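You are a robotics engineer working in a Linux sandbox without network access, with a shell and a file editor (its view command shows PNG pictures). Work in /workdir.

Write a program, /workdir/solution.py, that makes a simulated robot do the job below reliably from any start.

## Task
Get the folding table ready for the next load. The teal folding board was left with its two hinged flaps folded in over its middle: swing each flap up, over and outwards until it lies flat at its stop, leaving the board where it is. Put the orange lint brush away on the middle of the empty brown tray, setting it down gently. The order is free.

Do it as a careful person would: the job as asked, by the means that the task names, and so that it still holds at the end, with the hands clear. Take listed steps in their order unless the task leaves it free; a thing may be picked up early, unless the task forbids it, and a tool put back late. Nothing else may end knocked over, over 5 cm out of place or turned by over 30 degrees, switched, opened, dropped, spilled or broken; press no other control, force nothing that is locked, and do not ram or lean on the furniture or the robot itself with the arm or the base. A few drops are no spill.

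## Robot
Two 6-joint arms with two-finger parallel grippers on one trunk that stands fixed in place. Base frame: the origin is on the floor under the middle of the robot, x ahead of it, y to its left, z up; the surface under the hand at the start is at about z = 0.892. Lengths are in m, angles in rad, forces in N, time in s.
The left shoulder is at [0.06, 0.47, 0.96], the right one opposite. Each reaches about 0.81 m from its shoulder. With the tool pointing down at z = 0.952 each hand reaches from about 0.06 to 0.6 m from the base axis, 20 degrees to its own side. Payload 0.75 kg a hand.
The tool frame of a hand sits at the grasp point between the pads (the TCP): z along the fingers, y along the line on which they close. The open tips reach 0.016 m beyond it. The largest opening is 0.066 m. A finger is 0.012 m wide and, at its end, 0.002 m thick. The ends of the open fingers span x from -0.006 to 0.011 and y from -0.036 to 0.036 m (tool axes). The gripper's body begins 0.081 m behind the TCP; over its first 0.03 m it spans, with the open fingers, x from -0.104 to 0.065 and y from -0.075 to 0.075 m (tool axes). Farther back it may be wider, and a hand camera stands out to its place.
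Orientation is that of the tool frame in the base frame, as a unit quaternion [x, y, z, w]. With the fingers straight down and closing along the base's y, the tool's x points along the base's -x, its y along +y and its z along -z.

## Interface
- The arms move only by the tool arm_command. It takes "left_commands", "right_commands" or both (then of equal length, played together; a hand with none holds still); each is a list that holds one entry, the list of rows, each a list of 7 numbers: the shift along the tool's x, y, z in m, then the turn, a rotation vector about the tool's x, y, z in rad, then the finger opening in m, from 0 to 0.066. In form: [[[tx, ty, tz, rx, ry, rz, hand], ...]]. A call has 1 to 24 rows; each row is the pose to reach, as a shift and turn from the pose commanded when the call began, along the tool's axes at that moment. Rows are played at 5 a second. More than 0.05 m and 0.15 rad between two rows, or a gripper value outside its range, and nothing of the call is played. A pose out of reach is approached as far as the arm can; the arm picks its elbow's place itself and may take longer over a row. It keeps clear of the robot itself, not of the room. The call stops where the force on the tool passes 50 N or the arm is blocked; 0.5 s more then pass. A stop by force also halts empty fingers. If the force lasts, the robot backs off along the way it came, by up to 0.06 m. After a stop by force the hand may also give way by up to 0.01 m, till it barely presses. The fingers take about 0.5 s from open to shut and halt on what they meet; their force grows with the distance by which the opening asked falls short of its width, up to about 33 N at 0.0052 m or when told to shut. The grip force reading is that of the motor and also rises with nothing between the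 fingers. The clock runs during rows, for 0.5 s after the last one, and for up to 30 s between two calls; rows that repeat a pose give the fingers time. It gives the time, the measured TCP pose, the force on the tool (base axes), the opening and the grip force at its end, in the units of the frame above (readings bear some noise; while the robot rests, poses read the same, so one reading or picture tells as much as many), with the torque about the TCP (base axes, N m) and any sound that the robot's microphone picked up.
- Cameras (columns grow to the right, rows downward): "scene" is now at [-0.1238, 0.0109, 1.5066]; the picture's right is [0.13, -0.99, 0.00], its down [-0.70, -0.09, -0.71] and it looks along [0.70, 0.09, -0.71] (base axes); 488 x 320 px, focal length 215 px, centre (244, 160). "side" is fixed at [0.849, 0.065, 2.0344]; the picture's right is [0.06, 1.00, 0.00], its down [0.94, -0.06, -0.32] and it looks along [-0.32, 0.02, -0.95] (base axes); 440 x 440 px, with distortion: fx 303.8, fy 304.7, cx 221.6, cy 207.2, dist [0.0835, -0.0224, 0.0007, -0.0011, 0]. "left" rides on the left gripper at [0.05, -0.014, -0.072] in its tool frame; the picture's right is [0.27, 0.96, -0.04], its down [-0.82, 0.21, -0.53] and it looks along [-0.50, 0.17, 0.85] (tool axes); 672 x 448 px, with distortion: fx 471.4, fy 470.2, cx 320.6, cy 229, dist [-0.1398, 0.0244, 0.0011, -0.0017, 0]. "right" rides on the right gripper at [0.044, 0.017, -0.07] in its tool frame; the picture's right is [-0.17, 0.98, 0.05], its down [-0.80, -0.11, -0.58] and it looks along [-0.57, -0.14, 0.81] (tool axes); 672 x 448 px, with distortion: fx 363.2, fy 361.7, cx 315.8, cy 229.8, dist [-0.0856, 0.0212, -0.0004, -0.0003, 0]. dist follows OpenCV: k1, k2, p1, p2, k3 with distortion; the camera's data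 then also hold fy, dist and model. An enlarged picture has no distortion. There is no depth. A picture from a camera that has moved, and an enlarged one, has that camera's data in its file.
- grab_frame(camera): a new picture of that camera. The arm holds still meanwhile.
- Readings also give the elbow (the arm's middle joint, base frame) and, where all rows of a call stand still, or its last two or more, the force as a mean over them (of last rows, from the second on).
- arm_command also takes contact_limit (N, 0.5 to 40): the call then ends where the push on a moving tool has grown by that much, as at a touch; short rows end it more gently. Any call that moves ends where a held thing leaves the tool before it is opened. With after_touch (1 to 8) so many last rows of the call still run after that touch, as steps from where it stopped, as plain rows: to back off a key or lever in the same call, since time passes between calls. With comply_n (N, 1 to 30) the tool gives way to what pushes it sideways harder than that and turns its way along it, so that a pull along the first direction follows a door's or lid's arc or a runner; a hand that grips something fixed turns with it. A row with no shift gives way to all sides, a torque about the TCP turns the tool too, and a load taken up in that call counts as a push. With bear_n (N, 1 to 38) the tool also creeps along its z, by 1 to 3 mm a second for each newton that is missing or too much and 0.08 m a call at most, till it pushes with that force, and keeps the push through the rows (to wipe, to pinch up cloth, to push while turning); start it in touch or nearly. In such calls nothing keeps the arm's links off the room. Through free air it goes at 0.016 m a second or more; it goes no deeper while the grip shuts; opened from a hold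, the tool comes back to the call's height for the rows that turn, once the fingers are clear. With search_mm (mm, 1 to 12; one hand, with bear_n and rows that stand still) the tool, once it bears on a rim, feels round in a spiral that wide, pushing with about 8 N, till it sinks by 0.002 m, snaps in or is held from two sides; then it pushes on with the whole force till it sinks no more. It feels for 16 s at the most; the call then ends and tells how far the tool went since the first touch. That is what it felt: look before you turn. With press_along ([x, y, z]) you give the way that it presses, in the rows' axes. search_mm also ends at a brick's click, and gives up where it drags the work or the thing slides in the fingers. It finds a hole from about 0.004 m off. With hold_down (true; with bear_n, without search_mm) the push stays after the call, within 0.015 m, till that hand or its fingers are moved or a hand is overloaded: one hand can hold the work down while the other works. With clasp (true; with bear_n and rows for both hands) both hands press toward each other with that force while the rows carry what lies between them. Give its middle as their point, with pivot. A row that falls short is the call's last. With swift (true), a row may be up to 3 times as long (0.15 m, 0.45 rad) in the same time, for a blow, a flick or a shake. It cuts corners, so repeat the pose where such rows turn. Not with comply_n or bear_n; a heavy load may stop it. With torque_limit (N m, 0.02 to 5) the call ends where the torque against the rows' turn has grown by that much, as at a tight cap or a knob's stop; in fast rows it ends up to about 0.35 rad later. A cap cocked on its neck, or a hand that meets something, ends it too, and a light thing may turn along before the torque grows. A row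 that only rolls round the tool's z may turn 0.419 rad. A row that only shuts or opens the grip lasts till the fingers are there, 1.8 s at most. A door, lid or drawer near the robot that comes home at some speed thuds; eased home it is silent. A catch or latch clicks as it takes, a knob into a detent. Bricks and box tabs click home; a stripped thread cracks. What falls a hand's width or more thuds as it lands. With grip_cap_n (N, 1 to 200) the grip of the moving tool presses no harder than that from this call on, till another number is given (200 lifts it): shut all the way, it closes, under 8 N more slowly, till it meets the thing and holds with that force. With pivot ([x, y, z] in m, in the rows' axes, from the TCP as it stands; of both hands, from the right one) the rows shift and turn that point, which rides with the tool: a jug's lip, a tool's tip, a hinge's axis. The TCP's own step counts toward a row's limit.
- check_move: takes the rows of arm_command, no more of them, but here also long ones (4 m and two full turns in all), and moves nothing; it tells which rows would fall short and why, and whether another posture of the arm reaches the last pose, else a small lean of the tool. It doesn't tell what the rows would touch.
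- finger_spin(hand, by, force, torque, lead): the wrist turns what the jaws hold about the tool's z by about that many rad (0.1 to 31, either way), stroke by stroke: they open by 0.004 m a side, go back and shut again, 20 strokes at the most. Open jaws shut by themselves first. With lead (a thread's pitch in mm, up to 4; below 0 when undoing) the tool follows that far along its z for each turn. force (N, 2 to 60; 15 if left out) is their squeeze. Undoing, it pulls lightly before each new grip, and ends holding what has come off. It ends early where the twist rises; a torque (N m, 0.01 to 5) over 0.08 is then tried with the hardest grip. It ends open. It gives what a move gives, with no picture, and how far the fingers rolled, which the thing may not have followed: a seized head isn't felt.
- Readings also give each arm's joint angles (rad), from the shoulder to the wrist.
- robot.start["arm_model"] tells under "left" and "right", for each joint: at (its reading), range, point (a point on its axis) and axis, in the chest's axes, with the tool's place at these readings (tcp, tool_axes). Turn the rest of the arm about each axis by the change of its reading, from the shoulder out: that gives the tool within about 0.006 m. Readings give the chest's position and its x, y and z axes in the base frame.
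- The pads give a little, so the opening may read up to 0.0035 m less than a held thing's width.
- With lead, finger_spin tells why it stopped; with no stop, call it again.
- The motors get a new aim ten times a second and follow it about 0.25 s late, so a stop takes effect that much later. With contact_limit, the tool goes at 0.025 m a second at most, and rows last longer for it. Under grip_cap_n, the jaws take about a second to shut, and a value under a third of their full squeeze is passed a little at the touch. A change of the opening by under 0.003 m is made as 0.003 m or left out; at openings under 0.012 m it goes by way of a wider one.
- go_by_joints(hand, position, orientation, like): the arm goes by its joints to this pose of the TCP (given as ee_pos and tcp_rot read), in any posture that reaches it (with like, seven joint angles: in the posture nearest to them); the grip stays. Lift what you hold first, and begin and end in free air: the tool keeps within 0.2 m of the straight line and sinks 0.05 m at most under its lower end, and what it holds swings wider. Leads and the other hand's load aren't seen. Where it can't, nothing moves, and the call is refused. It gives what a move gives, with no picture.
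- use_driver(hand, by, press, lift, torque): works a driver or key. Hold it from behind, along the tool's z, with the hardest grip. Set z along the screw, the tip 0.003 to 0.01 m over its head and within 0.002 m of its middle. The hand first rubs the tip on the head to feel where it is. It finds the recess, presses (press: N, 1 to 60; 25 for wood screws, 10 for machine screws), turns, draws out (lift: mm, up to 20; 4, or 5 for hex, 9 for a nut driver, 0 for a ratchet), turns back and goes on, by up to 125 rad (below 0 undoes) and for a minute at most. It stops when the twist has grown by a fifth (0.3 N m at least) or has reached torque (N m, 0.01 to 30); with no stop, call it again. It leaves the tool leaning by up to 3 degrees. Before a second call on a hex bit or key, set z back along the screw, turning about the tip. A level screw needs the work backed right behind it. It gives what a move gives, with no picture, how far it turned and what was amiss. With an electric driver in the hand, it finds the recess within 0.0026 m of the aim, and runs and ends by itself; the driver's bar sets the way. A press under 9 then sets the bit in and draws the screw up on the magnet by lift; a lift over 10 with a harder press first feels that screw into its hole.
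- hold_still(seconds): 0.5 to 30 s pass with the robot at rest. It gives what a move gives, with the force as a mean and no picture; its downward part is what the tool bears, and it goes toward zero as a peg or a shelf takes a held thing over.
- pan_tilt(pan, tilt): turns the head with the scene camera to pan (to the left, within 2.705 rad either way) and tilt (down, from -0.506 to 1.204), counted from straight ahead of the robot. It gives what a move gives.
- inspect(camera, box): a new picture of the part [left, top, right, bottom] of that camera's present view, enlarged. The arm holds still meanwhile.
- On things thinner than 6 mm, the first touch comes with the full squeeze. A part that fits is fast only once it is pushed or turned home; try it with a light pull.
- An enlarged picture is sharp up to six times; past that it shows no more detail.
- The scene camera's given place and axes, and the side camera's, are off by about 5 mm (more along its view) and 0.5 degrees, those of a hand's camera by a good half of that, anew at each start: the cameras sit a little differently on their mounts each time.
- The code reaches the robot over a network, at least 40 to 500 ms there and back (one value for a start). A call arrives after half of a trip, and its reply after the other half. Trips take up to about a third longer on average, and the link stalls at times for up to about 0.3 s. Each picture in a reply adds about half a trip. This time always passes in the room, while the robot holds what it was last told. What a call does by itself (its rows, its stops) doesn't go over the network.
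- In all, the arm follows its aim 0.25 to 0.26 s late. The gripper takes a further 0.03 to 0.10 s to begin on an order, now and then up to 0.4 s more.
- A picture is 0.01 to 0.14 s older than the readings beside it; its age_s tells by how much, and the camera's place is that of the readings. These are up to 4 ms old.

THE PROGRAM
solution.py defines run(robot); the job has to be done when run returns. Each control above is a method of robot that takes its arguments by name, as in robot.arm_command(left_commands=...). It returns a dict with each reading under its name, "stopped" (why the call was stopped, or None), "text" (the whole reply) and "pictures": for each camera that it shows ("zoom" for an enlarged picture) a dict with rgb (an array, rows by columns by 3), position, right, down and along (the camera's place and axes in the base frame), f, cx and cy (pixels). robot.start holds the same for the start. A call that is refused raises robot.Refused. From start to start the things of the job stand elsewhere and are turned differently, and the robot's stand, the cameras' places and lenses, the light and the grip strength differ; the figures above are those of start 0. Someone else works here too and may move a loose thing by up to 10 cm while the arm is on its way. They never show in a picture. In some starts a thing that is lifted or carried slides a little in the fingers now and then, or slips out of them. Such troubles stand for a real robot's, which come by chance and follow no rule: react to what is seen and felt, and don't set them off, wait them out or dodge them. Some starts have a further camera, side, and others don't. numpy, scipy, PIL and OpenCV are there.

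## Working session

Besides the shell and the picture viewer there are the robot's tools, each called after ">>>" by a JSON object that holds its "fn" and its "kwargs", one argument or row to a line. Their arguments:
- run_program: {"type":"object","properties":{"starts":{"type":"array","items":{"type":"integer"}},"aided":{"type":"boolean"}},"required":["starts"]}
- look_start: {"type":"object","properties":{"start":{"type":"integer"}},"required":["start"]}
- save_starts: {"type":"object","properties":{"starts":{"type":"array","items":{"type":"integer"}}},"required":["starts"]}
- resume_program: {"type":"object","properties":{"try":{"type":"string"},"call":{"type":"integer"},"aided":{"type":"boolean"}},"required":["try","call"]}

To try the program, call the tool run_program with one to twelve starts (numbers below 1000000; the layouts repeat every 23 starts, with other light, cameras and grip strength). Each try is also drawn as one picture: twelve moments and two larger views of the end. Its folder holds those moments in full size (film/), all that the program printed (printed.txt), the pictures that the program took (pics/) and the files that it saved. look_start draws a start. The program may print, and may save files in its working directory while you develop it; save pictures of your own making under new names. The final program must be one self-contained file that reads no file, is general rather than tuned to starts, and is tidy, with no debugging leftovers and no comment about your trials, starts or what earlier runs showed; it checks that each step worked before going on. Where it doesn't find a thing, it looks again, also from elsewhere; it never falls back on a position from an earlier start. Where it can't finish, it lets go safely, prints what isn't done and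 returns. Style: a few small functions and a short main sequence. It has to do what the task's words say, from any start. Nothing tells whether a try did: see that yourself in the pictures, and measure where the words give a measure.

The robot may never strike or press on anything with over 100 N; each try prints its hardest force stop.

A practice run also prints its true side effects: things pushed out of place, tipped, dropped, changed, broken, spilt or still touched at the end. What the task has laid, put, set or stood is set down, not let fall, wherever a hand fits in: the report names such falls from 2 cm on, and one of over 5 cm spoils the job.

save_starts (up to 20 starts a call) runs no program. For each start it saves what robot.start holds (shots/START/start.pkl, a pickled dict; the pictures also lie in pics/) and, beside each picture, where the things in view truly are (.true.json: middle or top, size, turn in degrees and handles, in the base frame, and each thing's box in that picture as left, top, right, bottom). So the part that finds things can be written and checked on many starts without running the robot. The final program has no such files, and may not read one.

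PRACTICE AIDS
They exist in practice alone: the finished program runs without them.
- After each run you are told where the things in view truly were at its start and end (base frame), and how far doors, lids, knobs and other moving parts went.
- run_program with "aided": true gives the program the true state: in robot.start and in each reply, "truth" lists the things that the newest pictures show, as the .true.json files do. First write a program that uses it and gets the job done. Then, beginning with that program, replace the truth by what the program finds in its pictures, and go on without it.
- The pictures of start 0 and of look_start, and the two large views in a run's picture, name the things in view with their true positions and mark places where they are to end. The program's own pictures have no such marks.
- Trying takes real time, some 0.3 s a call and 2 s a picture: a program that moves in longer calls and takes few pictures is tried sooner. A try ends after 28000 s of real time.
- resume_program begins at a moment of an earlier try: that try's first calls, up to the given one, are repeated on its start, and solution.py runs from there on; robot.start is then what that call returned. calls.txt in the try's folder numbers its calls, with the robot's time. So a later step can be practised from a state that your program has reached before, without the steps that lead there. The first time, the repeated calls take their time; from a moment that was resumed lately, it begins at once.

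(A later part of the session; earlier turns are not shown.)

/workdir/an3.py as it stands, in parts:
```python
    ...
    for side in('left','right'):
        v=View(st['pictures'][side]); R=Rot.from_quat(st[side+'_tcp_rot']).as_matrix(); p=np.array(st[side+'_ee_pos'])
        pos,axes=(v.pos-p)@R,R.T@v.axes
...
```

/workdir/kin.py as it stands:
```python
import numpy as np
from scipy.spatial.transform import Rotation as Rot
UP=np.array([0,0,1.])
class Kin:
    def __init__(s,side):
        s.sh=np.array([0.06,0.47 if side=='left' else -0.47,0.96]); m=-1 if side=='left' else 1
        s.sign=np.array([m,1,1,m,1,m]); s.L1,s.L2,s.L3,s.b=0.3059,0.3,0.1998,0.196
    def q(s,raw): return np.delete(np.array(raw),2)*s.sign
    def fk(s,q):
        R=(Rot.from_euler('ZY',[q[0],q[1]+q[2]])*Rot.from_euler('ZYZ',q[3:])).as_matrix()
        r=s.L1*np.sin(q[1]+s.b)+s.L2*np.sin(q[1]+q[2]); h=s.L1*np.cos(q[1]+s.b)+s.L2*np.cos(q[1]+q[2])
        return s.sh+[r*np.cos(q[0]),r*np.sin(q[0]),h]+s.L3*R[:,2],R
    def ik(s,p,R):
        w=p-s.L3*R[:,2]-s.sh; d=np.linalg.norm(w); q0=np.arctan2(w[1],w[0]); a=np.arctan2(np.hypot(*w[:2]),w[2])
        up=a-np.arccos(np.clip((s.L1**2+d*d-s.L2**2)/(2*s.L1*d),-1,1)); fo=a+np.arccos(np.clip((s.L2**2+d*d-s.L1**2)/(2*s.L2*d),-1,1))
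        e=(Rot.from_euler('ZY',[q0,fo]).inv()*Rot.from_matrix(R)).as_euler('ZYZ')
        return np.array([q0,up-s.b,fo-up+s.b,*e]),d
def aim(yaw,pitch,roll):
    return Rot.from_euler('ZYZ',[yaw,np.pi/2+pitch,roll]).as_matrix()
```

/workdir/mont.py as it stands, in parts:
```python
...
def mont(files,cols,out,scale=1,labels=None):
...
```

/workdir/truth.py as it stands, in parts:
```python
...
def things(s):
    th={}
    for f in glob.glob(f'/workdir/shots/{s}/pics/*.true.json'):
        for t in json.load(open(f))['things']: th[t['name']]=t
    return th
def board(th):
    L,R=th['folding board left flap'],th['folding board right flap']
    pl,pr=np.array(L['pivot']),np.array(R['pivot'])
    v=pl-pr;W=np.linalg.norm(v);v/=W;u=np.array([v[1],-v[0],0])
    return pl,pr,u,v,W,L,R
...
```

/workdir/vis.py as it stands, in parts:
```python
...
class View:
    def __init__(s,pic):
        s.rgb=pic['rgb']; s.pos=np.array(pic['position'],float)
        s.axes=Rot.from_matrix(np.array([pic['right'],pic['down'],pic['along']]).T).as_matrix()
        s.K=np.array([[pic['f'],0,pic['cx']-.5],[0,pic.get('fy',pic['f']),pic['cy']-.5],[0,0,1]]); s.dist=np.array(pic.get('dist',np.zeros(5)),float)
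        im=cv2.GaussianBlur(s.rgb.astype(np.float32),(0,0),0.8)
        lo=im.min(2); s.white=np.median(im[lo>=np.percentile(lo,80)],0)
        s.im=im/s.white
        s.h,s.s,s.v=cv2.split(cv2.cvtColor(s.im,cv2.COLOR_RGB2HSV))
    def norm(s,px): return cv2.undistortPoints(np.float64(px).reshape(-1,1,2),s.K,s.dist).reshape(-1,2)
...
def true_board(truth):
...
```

View /workdir/v/a.png

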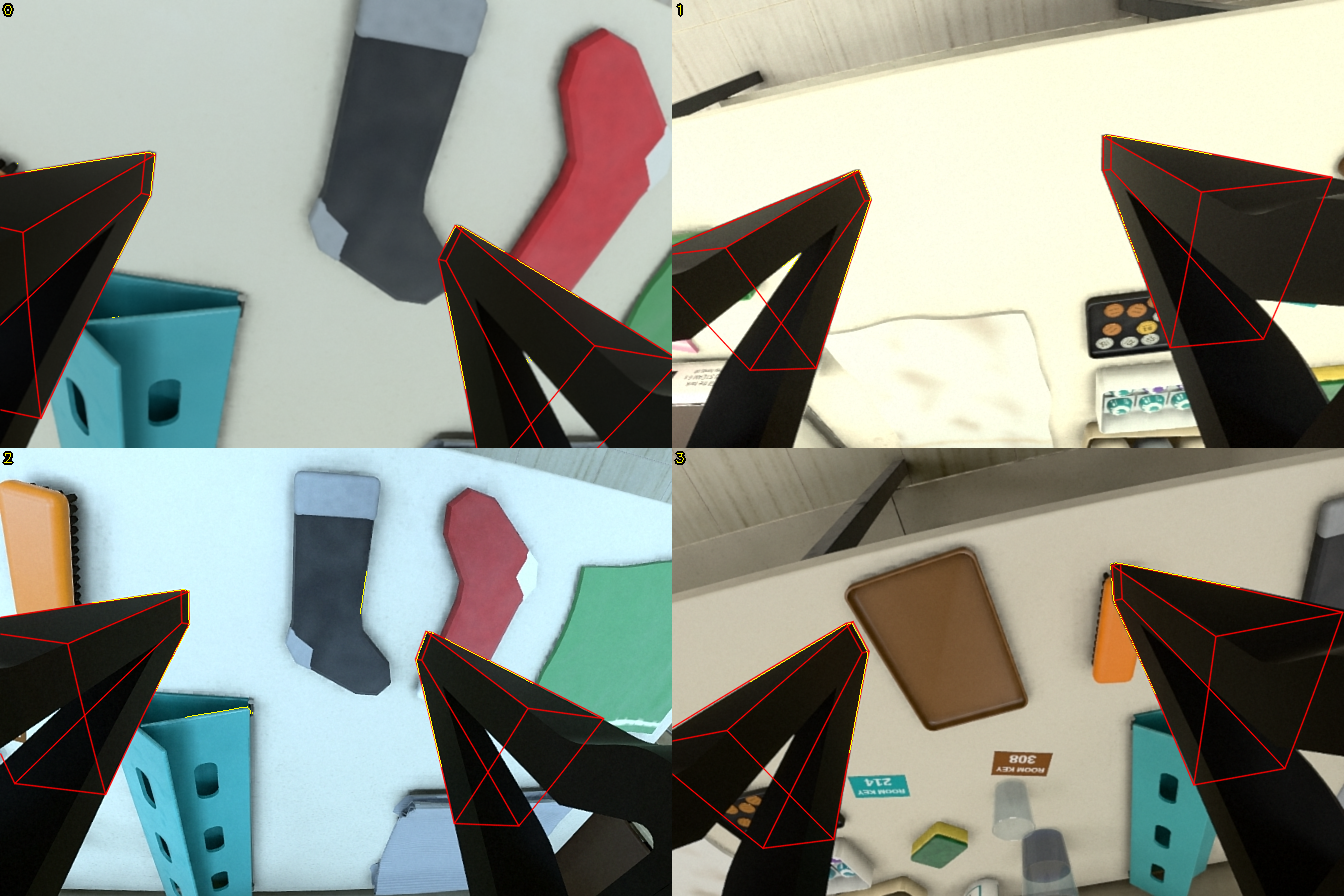

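```bash
cd /workdir; ls; cat > an4.py <<'E'
from kin import *; import pickle
np.set_printoptions(precision=4,suppress=True,linewidth=220)
rows=[]
for s in (0,4,7):
    L=pickle.load(open(f'runs/004_start{s}/log.pkl','rb')); prev={}
    for e in L:
        if e[0]!='move': continue
        if 'out of reach' in e[2]['text']: break
        k=Kin(e[1]); q=k.q(e[2][e[1]+'_joint angles']); qc=k.ik(e[3],e[4])[0]
        if e[1] in prev:
            p0,R0=prev[e[1]]; w=Rot.from_matrix(R0.T@e[4]).as_rotvec()
            qb=k.ik(p0+(e[3]-p0)*.8,R0@Rot.from_rotvec(w*.8).as_matrix())[0]
            p,R=k.fk(q); wr=np.hypot(*(p-.2*R[:,2]-k.sh)[:2]); tr=np.hypot(*(p-k.sh)[:2])
            rows.append((s,e[1],qc-qb,qc-q,wr,tr,q))
        prev[e[1]]=(e[3],e[4])
for j in range(6):
    for sg in (1,-1):
        R=[r for r in rows if r[2][j]*sg>0.004]
        lever=np.array([(r[4]+r[5])/2 for r in R]); y=np.array([r[3][j] for r in R])
        A=np.c_[np.ones(len(R)),lever]; c=np.linalg.lstsq(A,y,rcond=None)[0]
        print(j,sg,len(R),'mean %.4f sd %.4f'%(y.mean(),y.std()),'fit',c,'sd %.4f'%(y-A@c).std())
E
python3 an4.py
```

```text
__pycache__
an1.py
an2.py
an3.py
kin.py
mont.py
pics
runs
shots
solution.py
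start0
summ.py
truth.py
v
vis.py
0 1 13 mean 0.0040 sd 0.0023 fit [ 0.0069 -0.0069] sd 0.0022
0 -1 18 mean -0.0036 sd 0.0020 fit [-0.0039  0.0007] sd 0.0020
1 1 17 mean -0.0036 sd 0.0035 fit [ 0.0095 -0.0271] sd 0.0029
1 -1 17 mean -0.0349 sd 0.0105 fit [ 0.0018 -0.089 ] sd 0.0018
2 1 14 mean 0.0042 sd 0.0039 fit [ 0.0119 -0.0161] sd 0.0037
2 -1 25 mean -0.0141 sd 0.0030 fit [-0.0109 -0.0073] sd 0.0029
3 1 19 mean 0.0035 sd 0.0058 fit [ 0.0274 -0.0503] sd 0.0049
3 -1 20 mean -0.0024 sd 0.0062 fit [ 0.0049 -0.0169] sd 0.0059
4 1 19 mean 0.0014 sd 0.0032 fit [ 0.0054 -0.0095] sd 0.0030
4 -1 19 mean -0.0092 sd 0.0048 fit [-0.0192  0.0216] sd 0.0045
5 1 22 mean 0.0036 sd 0.0085 fit [-0.0067  0.0231] sd 0.0081
5 -1 24 mean -0.0063 sd 0.0058 fit [-0.0107  0.0096] sd 0.0057
```

```bash
cd /workdir; cat > p1_vision.py <<'E'
"""Puts the lint brush on the middle of the tray and opens both flaps of the folding board.

Things are found by fitting their shapes to coloured outlines in the pictures. The board, seen by the
head and by a hand, gives the table's height and that arm's error. A flap is led over between the
half-open fingers and slides off the lower finger onto the table.
"""
import itertools
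from dataclasses import dataclass, replace

import cv2
import numpy as np
from scipy import ndimage
from scipy.optimize import least_squares
from scipy.spatial import ConvexHull
from scipy.spatial.distance import cdist
from scipy.spatial.transform import Rotation

UP = np.array([0.0, 0.0, 1.0])
SIDES = {"left": 1, "right": -1}

# The gripper, in tool axes (m).
OPEN, TIP = 0.066, 0.016
FINGER = np.array([[x, y, TIP] for x in (-0.003, 0.0067) for y in (0.033, 0.035)]
                  + [[x, y, -0.03] for x in (-0.0175, 0.0165) for y in (0.0365, 0.0536)])

# The board, in units of the distance between its hinges.
BOARD_LENGTH, HINGE_HEIGHT, FLAP_WIDTH, FLAP_OFFSET, PLATE = 3.077, 0.067, 0.738, 0.0455, 0.031
# Flap angles (rad) count from flat and open; at BALANCED a flap's weight is over its hinge.
FLAT, BALANCED, FOLDED = np.radians([4.0, 97.0, 160.0])

# The brush and the tray, in units of their lengths.
BRUSH_WIDTH, BRISTLES, BRUSH_HEIGHT = 0.367, 0.11, 0.3
TRAY_WIDTH, TRAY_FLOOR, TRAY_HEIGHT = 0.65, 0.02, 0.07


class Failed(Exception):
    """A step did not work out."""


# ---------------------------------------------------------------- shapes

def heading(yaw):
    return np.array([np.cos(yaw), np.sin(yaw), 0.0])


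def box(xs, ys, zs):
    return np.array(list(itertools.product(xs, ys, zs)), float)


def rounded_box(width, bottom, top, radius):
    signs = box(*[(-1, 1)] * 3)
    core = signs * (np.array([1, width, top - bottom]) / 2 - radius) + UP * (top + bottom) / 2
    bulge = box(*[(0, 1)] * 3)[1:]
    bulge *= radius / np.linalg.norm(bulge, axis=1, keepdims=True)
    return (core[:, None] + signs[:, None] * bulge).reshape(-1, 3)


def board_shape(left, right):
    plate = box((0, BOARD_LENGTH), (0.018, FLAP_WIDTH), (-PLATE / 2, PLATE / 2)) - FLAP_OFFSET * UP
    flaps = [(Rotation.from_rotvec([angle, 0, 0]).apply(plate) + [0, 0.5, HINGE_HEIGHT]) * [1, sign, 1]
             for sign, angle in ((1, left), (-1, right))]
    return [box((0, BOARD_LENGTH), (-0.482, 0.482), (0.004, 0.004 + PLATE))] + flaps


SHAPES = {"brush": [rounded_box(BRUSH_WIDTH, BRISTLES, BRUSH_HEIGHT, 0.06)],
          "tray": [rounded_box(TRAY_WIDTH, 0.02, TRAY_HEIGHT + 0.01, 0.025)]}
USUAL_SIZE = {"board": 0.165, "brush": 0.12, "tray": 0.2}
FOOTPRINT = {"board": 4.5, "brush": 0.5, "tray": 0.68}


@dataclass(frozen=True)
class Thing:
    """A thing on the table. Its place is under its middle; the board's is under its near end."""
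    name: str
    place: np.ndarray
    yaw: float
    size: float
    left: float = FOLDED
    right: float = FOLDED - 0.33

    def changed(self, by):
        return Thing(self.name, self.place + by[:3], *(by[3:] + [self.yaw, self.size, self.left, self.right]))

    def parts(self):
        """Corner points of each convex part, in the base frame."""
        shape = board_shape(self.left, self.right) if self.name == "board" else SHAPES[self.name]
        axes = np.array([heading(self.yaw), heading(self.yaw + np.pi / 2), UP])
        return [self.place + self.size * part @ axes for part in shape]

    def apart(self, other):
        return np.linalg.norm((self.place - other.place)[:2])


# ---------------------------------------------------------------- seeing

class View:
    """A picture, white-balanced on the table top, with its camera."""

    def __init__(self, reply):
        (picture,) = reply["pictures"].values()
        self.place = np.array(picture["position"], float)
        self.axes = np.array([picture["right"], picture["down"], picture["along"]], float).T
        self.focal = picture["f"]
        self.lens = np.array([[self.focal, 0, picture["cx"] - 0.5],
                              [0, picture.get("fy", self.focal), picture["cy"] - 0.5], [0, 0, 1]])
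        self.distortion = np.array(picture.get("dist", np.zeros(5)), float)
        image = cv2.GaussianBlur(np.float32(picture["rgb"]), (0, 0), 0.8)
        paleness = image.min(axis=2)
        self.image = image / np.median(image[paleness >= np.percentile(paleness, 85)], axis=0)
        hue, saturation, value = cv2.split(cv2.cvtColor(self.image, cv2.COLOR_RGB2HSV))
        warm = (abs(hue - 28) < 22) & (saturation > 0.2) & (value > 0.22)
        vivid = value * (1 + saturation) > 1.19
        teal = (abs(hue - 186) < 24) & (saturation > 0.3) & (value > 0.15)
        self.masks = {"board": teal, "brush": warm & vivid, "tray": warm & ~vivid & (value < 0.85),
                      "robot": (value < 0.3) & (value * saturation < 0.11)}

    def rays(self, pixels):
        """Image-plane coordinates of pixels, free of the lens."""
        return cv2.undistortPoints(np.float64(pixels).reshape(-1, 1, 2), self.lens, self.distortion)[:, 0]

    def on_plane(self, pixels, height):
        ways = np.c_[self.rays(pixels), np.ones(len(pixels))] @ self.axes.T
        return self.place + ways * (height - self.place[2]) / np.minimum(ways[:, 2:], -0.05)

    def frame_around(self, points, margin):
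        local = (points - self.place) @ self.axes @ self.lens.T
        pixels = local[:, :2] / local[:, 2:]
        corners = np.clip([pixels.min(axis=0) - margin, pixels.max(axis=0) + margin], 0, self.image.shape[1::-1])
        return corners.astype(int).ravel().tolist()

    def blobs(self, name):
        mask = cv2.morphologyEx(np.uint8(self.masks[name]), cv2.MORPH_OPEN, np.ones((3, 3), np.uint8))
        contours = cv2.findContours(mask, cv2.RETR_EXTERNAL, cv2.CHAIN_APPROX_NONE)[0]
        return [contour[:, 0] for contour in contours if len(contour) >= 20]

    def outline(self, name, blobs):
        """Rays through the blobs' edges, leaving out where something hides the thing or the picture ends."""
        pixels = np.vstack(blobs)
        along = np.vstack([np.roll(blob, -3, 0) - np.roll(blob, 3, 0) for blob in blobs])
        outward = along[:, ::-1] * [-1, 1] / (np.linalg.norm(along, axis=1, keepdims=True) + 1e-9)

        def sample(layer, offsets, beyond):
            at = np.float32(pixels[:, None] + outward[:, None] * np.array(offsets)[:, None])
            return cv2.remap(np.float32(layer), at, None, cv2.INTER_LINEAR, borderValue=beyond)

        hiding = self.masks["robot"] | self.masks["brush"] | self.masks[name]
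        free = sample(hiding, [3, 4, 5], 1).max(axis=1) < 0.5
        colours = sample(self.image, np.linspace(-2, 3, 11), 0)
        colours -= colours[:, -1:].copy()
        share = np.einsum("nkc,nc->nk", colours, colours[:, 0])
        share = np.clip(share / (share[:, :1] + 1e-9), 0, 1)
        edge = (pixels + outward * (share.sum(axis=1, keepdims=True) / 2 - 2.25))[free]
        if len(edge) < 15:
            raise Failed(f"the {name} is hidden")
        return self.rays(edge[::1 + len(edge) // 400])

    def misses(self, parts, rays, place=None, axes=None):
        """By how many pixels each ray passes outside the parts' silhouette."""
        place, axes = (self.place, self.axes) if place is None else (place, axes)
        distances = []
        for part in parts:
            local = (part - place) @ axes
            flat = local[:, :2] / np.maximum(local[:, 2:], 0.005)
            hull = flat[cv2.convexHull(np.float32(flat), returnPoints=False)[:, 0]]
            edges = np.roll(hull, -1, 0) - hull
            normals = edges[:, ::-1] * [1, -1] / (np.linalg.norm(edges, axis=1, keepdims=True) + 1e-12)
            distances.append((rays @ normals.T - (hull * normals).sum(axis=1)).max(axis=1))
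        return self.focal * np.min(distances, axis=0)


def fit(misses, spread):
    """The change, likely within spread, that best removes the misses; its cost; the share that then fits."""
    spread = np.array(spread, float)
    basis = np.diag(spread)[:, spread > 0]

    def residuals(x, tolerance):
        miss = misses(basis @ x) / tolerance
        return np.r_[np.sign(miss) * np.sqrt(np.log1p(miss ** 2) * 150 / len(miss)), x]

    x = np.zeros(basis.shape[1])
    for tolerance in (20, 6, 2):
        result = least_squares(residuals, x, args=(tolerance,), max_nfev=25, ftol=1e-4)
        x = result.x
    return basis @ x, result.cost, np.mean(abs(misses(basis @ x)) < 3)


def match(view, rays, guesses, spread):
    """The thing that explains an outline best, starting from each of the guesses."""
    fits = [(guess, *fit(lambda by: view.misses(guess.changed(by).parts(), rays), spread)) for guess in guesses]
    guess, change, _, share = min(fits, key=lambda entry: entry[2])
    if share < 0.6:
        raise Failed(f"nothing in view has the shape of the {guess.name}")
    return guess.changed(change)


def detect(view, name, table):
    """A rough guess at a thing: the patch of its colour, within the arms' range, nearest to its size."""
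    size, found = USUAL_SIZE[name], []
    for blob in view.blobs(name):
        patch = np.float32(view.on_plane(blob, table + 0.02)[:, :2])
        oddness = abs(np.log(1e-6 + cv2.contourArea(cv2.convexHull(patch)) / (FOOTPRINT[name] * size ** 2)))
        if oddness < 0.95 and 0.15 < patch[:, 0].min() < 0.75 and abs(patch[:, 1]).min() < 1.1:
            found.append((oddness, patch))
    if not found:
        raise Failed(f"the {name} is not in view")
    patch = min(found, key=lambda entry: entry[0])[1]
    middle, (length, width), degrees = cv2.minAreaRect(patch)
    yaw = (np.radians(degrees) + (length > width) * np.pi / 2) % np.pi - np.pi / 2
    place = np.array([*middle, table])
    if name == "board":
        place -= heading(yaw) * max(length, width) / 2
    return Thing(name, place, yaw, size)


def outline_near(view, thing):
    """The outline of all patches of the thing's colour that lie mostly where it is expected."""
    slack = view.focal * 0.05 / np.linalg.norm(thing.place - view.place) + 0.1 * view.focal * (thing.name == "board")
    blobs = [blob for blob in view.blobs(thing.name)
             if np.median(view.misses(thing.parts(), view.rays(blob))) < slack]
    if not blobs:
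        raise Failed(f"the {thing.name} is not where it was")
    longest = max(map(len, blobs))
    return view.outline(thing.name, [blob for blob in blobs if len(blob) > 0.25 * longest])
E
cat > dbg.py <<'E'
import cv2,numpy as np
from scipy.spatial import ConvexHull
def overlay(view,parts,rays=None,place=None,axes=None,sc=1):
    place,axes=(view.place,view.axes) if place is None else (place,axes)
    im=cv2.resize(np.uint8(np.clip(view.image[:,:,::-1]*225,0,255)),None,fx=sc,fy=sc,interpolation=cv2.INTER_CUBIC)
    def px(r): return (cv2.projectPoints(np.c_[r,np.ones(len(r))],np.zeros(3),np.zeros(3),view.lens,view.distortion)[0][:,0]+.5)*sc-.5
    for p in parts:
        l=(p-place)@axes; f=l[:,:2]/np.maximum(l[:,2:],.005); h=f[cv2.convexHull(np.float32(f),returnPoints=False)[:,0]]
        for a,b in zip(h,np.roll(h,-1,0)):
            L=np.linspace(a,b,200); L=L[np.hypot(*L.T)<1.3]
            if len(L)>1: cv2.polylines(im,[np.int32(px(L)*16)],False,(255,0,0),1,cv2.LINE_AA,4)
    if rays is not None:
        for x,y in px(rays): cv2.circle(im,(int(round(x)),int(round(y))),1,(0,0,255),-1)
    return im
E
cat > an5.py <<'E'
from p1_vision import *; import pickle,time; from mont import mont; from truth import things; from vis import true_board; from dbg import overlay
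np.set_printoptions(precision=1,suppress=True,linewidth=220)
ims=[]
for s in range(20):
    st=pickle.load(open(f'shots/{s}/start.pkl','rb')); th=things(s); z=th['lint brush']['foot_top_z'][0]
    v=View({'pictures':{'a':st['pictures']['scene']}}); P=[];R=[]; print(s,end=' ')
    for n,tn in (('board',0),('brush','lint brush'),('tray','amenity tray')):
        t=Thing(n,*true_board(th)) if n=='board' else Thing(n,np.r_[th[tn]['centre'][:2],z],np.radians(th[tn]['yaw']),th[tn]['size'][0])
        try:
            t0=time.time(); g=detect(v,n,z); r=outline_near(v,g); f=match(v,r,[g],[.05,.05,0,.3,.02,.1*(n=='board'),.1*(n=='board')]); P+=f.parts();R.append(r)
            print('|',n,(g.place-t.place)[:2]*1e3,(f.place-t.place)[:2]*1e3,'%.1f %.3f'%((np.degrees(f.yaw-t.yaw)+90)%180-90,f.size/t.size),np.degrees([f.left,f.right]) if n=='board' else '','%.2fs'%(time.time()-t0),end=' ')
        except Failed as e: print('|',e,end=' ')
    print(); ims.append(overlay(v,P,np.vstack(R),sc=2)[60:480,200:760])
mont(ims[:12],4,'v/a.png',.9)
E
python3 an5.py
```

```text
0 | board [-15.2   2.2] [6.3 4.2] 0.3 1.000 [160.1 140.7] 0.04s | brush [18.1  8. ] [11.6  4.8] 1.4 0.952  0.02s | tray [-2.7  2.5] [4.9 2.4] 0.8 1.021  0.02s 
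1 | board [-21.9  -5.2] [-6.5 -2.7] -0.3 0.974 [159.7 140.8] 0.03s | brush [ 0.9 -1.6] [-7.  -1.2] -0.3 0.985  0.01s | tray [-16.    1.7] [-8.5 -0.9] -0.4 0.993  0.02s 
2 | board [-5.1 -3.8] [11.3  0.9] -0.3 0.984 [159.1 140.3] 0.03s | brush [15.2 -1. ] [11.1 -0.2] -0.9 0.965  0.01s | tray [-2.6  4.8] [6.2 0.7] 0.2 0.996  0.02s 
3 | board [-29.9  13.6] [-10.   14.5] 0.0 0.979 [159.3 141.3] 0.04s | brush [-4.8  5.6] [-7.2  8.6] -0.2 0.962  0.02s | tray [-23.3  28. ] [-15.   16.6] 0.0 1.017  0.02s 
4 | board [-9.4 -6.2] [ 5.9 -4.4] -1.0 0.991 [159.7 140.2] 0.03s | brush [ 9.5 -5.5] [ 6.8 -4.7] -2.1 0.946  0.01s | tray [-11.1   1.7] [-3.3 -1.9] -1.0 1.005  0.01s 
5 | board [-14.8  -3.4] [ 5.3 -1.1] -0.2 0.983 [159.6 139.7] 0.04s | brush [11.   4.3] [ 3.4 -0. ] -2.0 0.958  0.01s | tray [7.7 4.4] [-2.1 -1.9] 0.1 1.006  0.02s 
6 | board [-4.4 -1.8] [15.1  1.1] -0.3 0.993 [157.4 140.4] 0.03s | brush [ 22.9 -11.6] [14.  -4.7] 3.7 0.903  0.02s | tray [-1.  16.7] [7.9 3.7] -0.2 0.998  0.02s 
7 | board [-19.6  -0.2] [-3.7  1.2] -0.4 0.992 [159.8 141.1] 0.04s | brush [0.2 1.8] [-4.8  1.6] -0.3 0.997  0.01s | tray [-13.8   5.7] [-5.7  2. ] -0.5 1.011  0.02s 
8 | board [-12.8  -7.4] [ 3.1 -3.3] -0.6 0.985 [159.2 140.7] 0.03s | brush [ 7.9 -1.9] [-1.5 -3.1] -0.7 1.003  0.01s | tray [-14.7   1.6] [-5.  -1.4] -0.9 1.001  0.02s 
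9 | board [-18.3  11.5] [-1.1  7.7] -0.0 0.977 [158.8 140.3] 0.04s | brush [6.2 7.3] [0.9 9.6] 0.8 0.946  0.01s | tray [-12.3  17.1] [-4.9 12. ] -0.4 0.999  0.01s 
10 | board [-19.9  -0.5] [-3.4  0.6] 0.0 0.990 [159.3 140.8] 0.04s | brush [1.  1.2] [-5.5  0.5] -0.1 1.012  0.01s | tray [-14.3   2.3] [-5.8  0.1] -0.1 1.021  0.01s 
11 | board [-22.4  -5. ] [-4.1 -8.9] -0.9 0.979 [159.3 140.9] 0.03s | brush [-4.4 -9.4] [-11.1  -8.2] -1.6 0.992  0.01s | tray [-26.4  -0.2] [-17.1  -3.8] -1.9 0.994  0.02s 
12 | board [-26.8   3.7] [-10.2   7. ] 0.1 0.983 [160.  141.2] 0.05s | brush [-7.3  6.3] [-12.4   5.8] 0.7 0.999  0.01s | tray [ 159.3 1093.9] [ 138.  1090.1] 87.2 1.081  0.02s 
13 | board [-10.9   1.3] [10.7  3.7] 0.1 1.007 [160.3 140.5] 0.04s | brush [14.8  9.3] [6.4 4.7] 0.3 0.987  0.01s | tray [-5.7  1.1] [1.5 0.4] -0.4 1.015  0.01s 
14 | board [-3.9  7.8] [11.9  9.8] 0.1 1.002 [159.1 139.8] 0.04s | brush [14.2 10.5] [10.7 11.2] 0.1 0.964  0.01s | tray [-3.  13.7] [ 5.5 10.7] -0.7 1.012  0.02s 
15 | board [-16.4   1.9] [0.2 4.9] -0.3 0.984 [159.3 140.5] 0.04s | brush [4.3 5.1] [0.9 5.3] -1.6 0.940  0.02s | tray [-15.6  13.4] [-5.9  8.6] -0.4 0.999  0.01s 
16 | board [-21.3  -4.6] [-5.5 -1.7] 0.4 0.984 [160.  140.8] 0.04s | brush [ 3.7 -3.3] [-1.3 -3. ] 0.0 0.964  0.01s | tray [-10.8   1.3] [-1.6 -2.8] 0.2 1.005  0.01s 
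17 | board [ 2.1 -4.3] [21.5 -4.8] -0.0 1.011 [159.7 140.3] 0.03s | brush [22.1 -0.3] [17.  -3.5] -0.2 0.999  0.01s | tray [ 5.  -1.3] [12.7 -4.1] -0.0 1.022  0.02s 
18 | board [-28.1 -10.6] [-13.   -9.8] -0.2 0.977 [159.7 140.9] 0.04s | brush [ -3.6 -10.2] [-8.9 -8.4] -1.1 0.947  0.02s | tray [-19.1  -2.8] [-12.1  -6.1] -0.4 1.005  0.01s 
19 | board [-0.2  0.8] [16.   2.3] 0.2 1.013 [158.1 140.5] 0.04s | brush [ 19.  265.6] [  2.9 254.3] 25.9 1.477  0.02s | tray [-0.7 -0.5] [ 9.4 -3.1] 0.1 1.030  0.02s 
```

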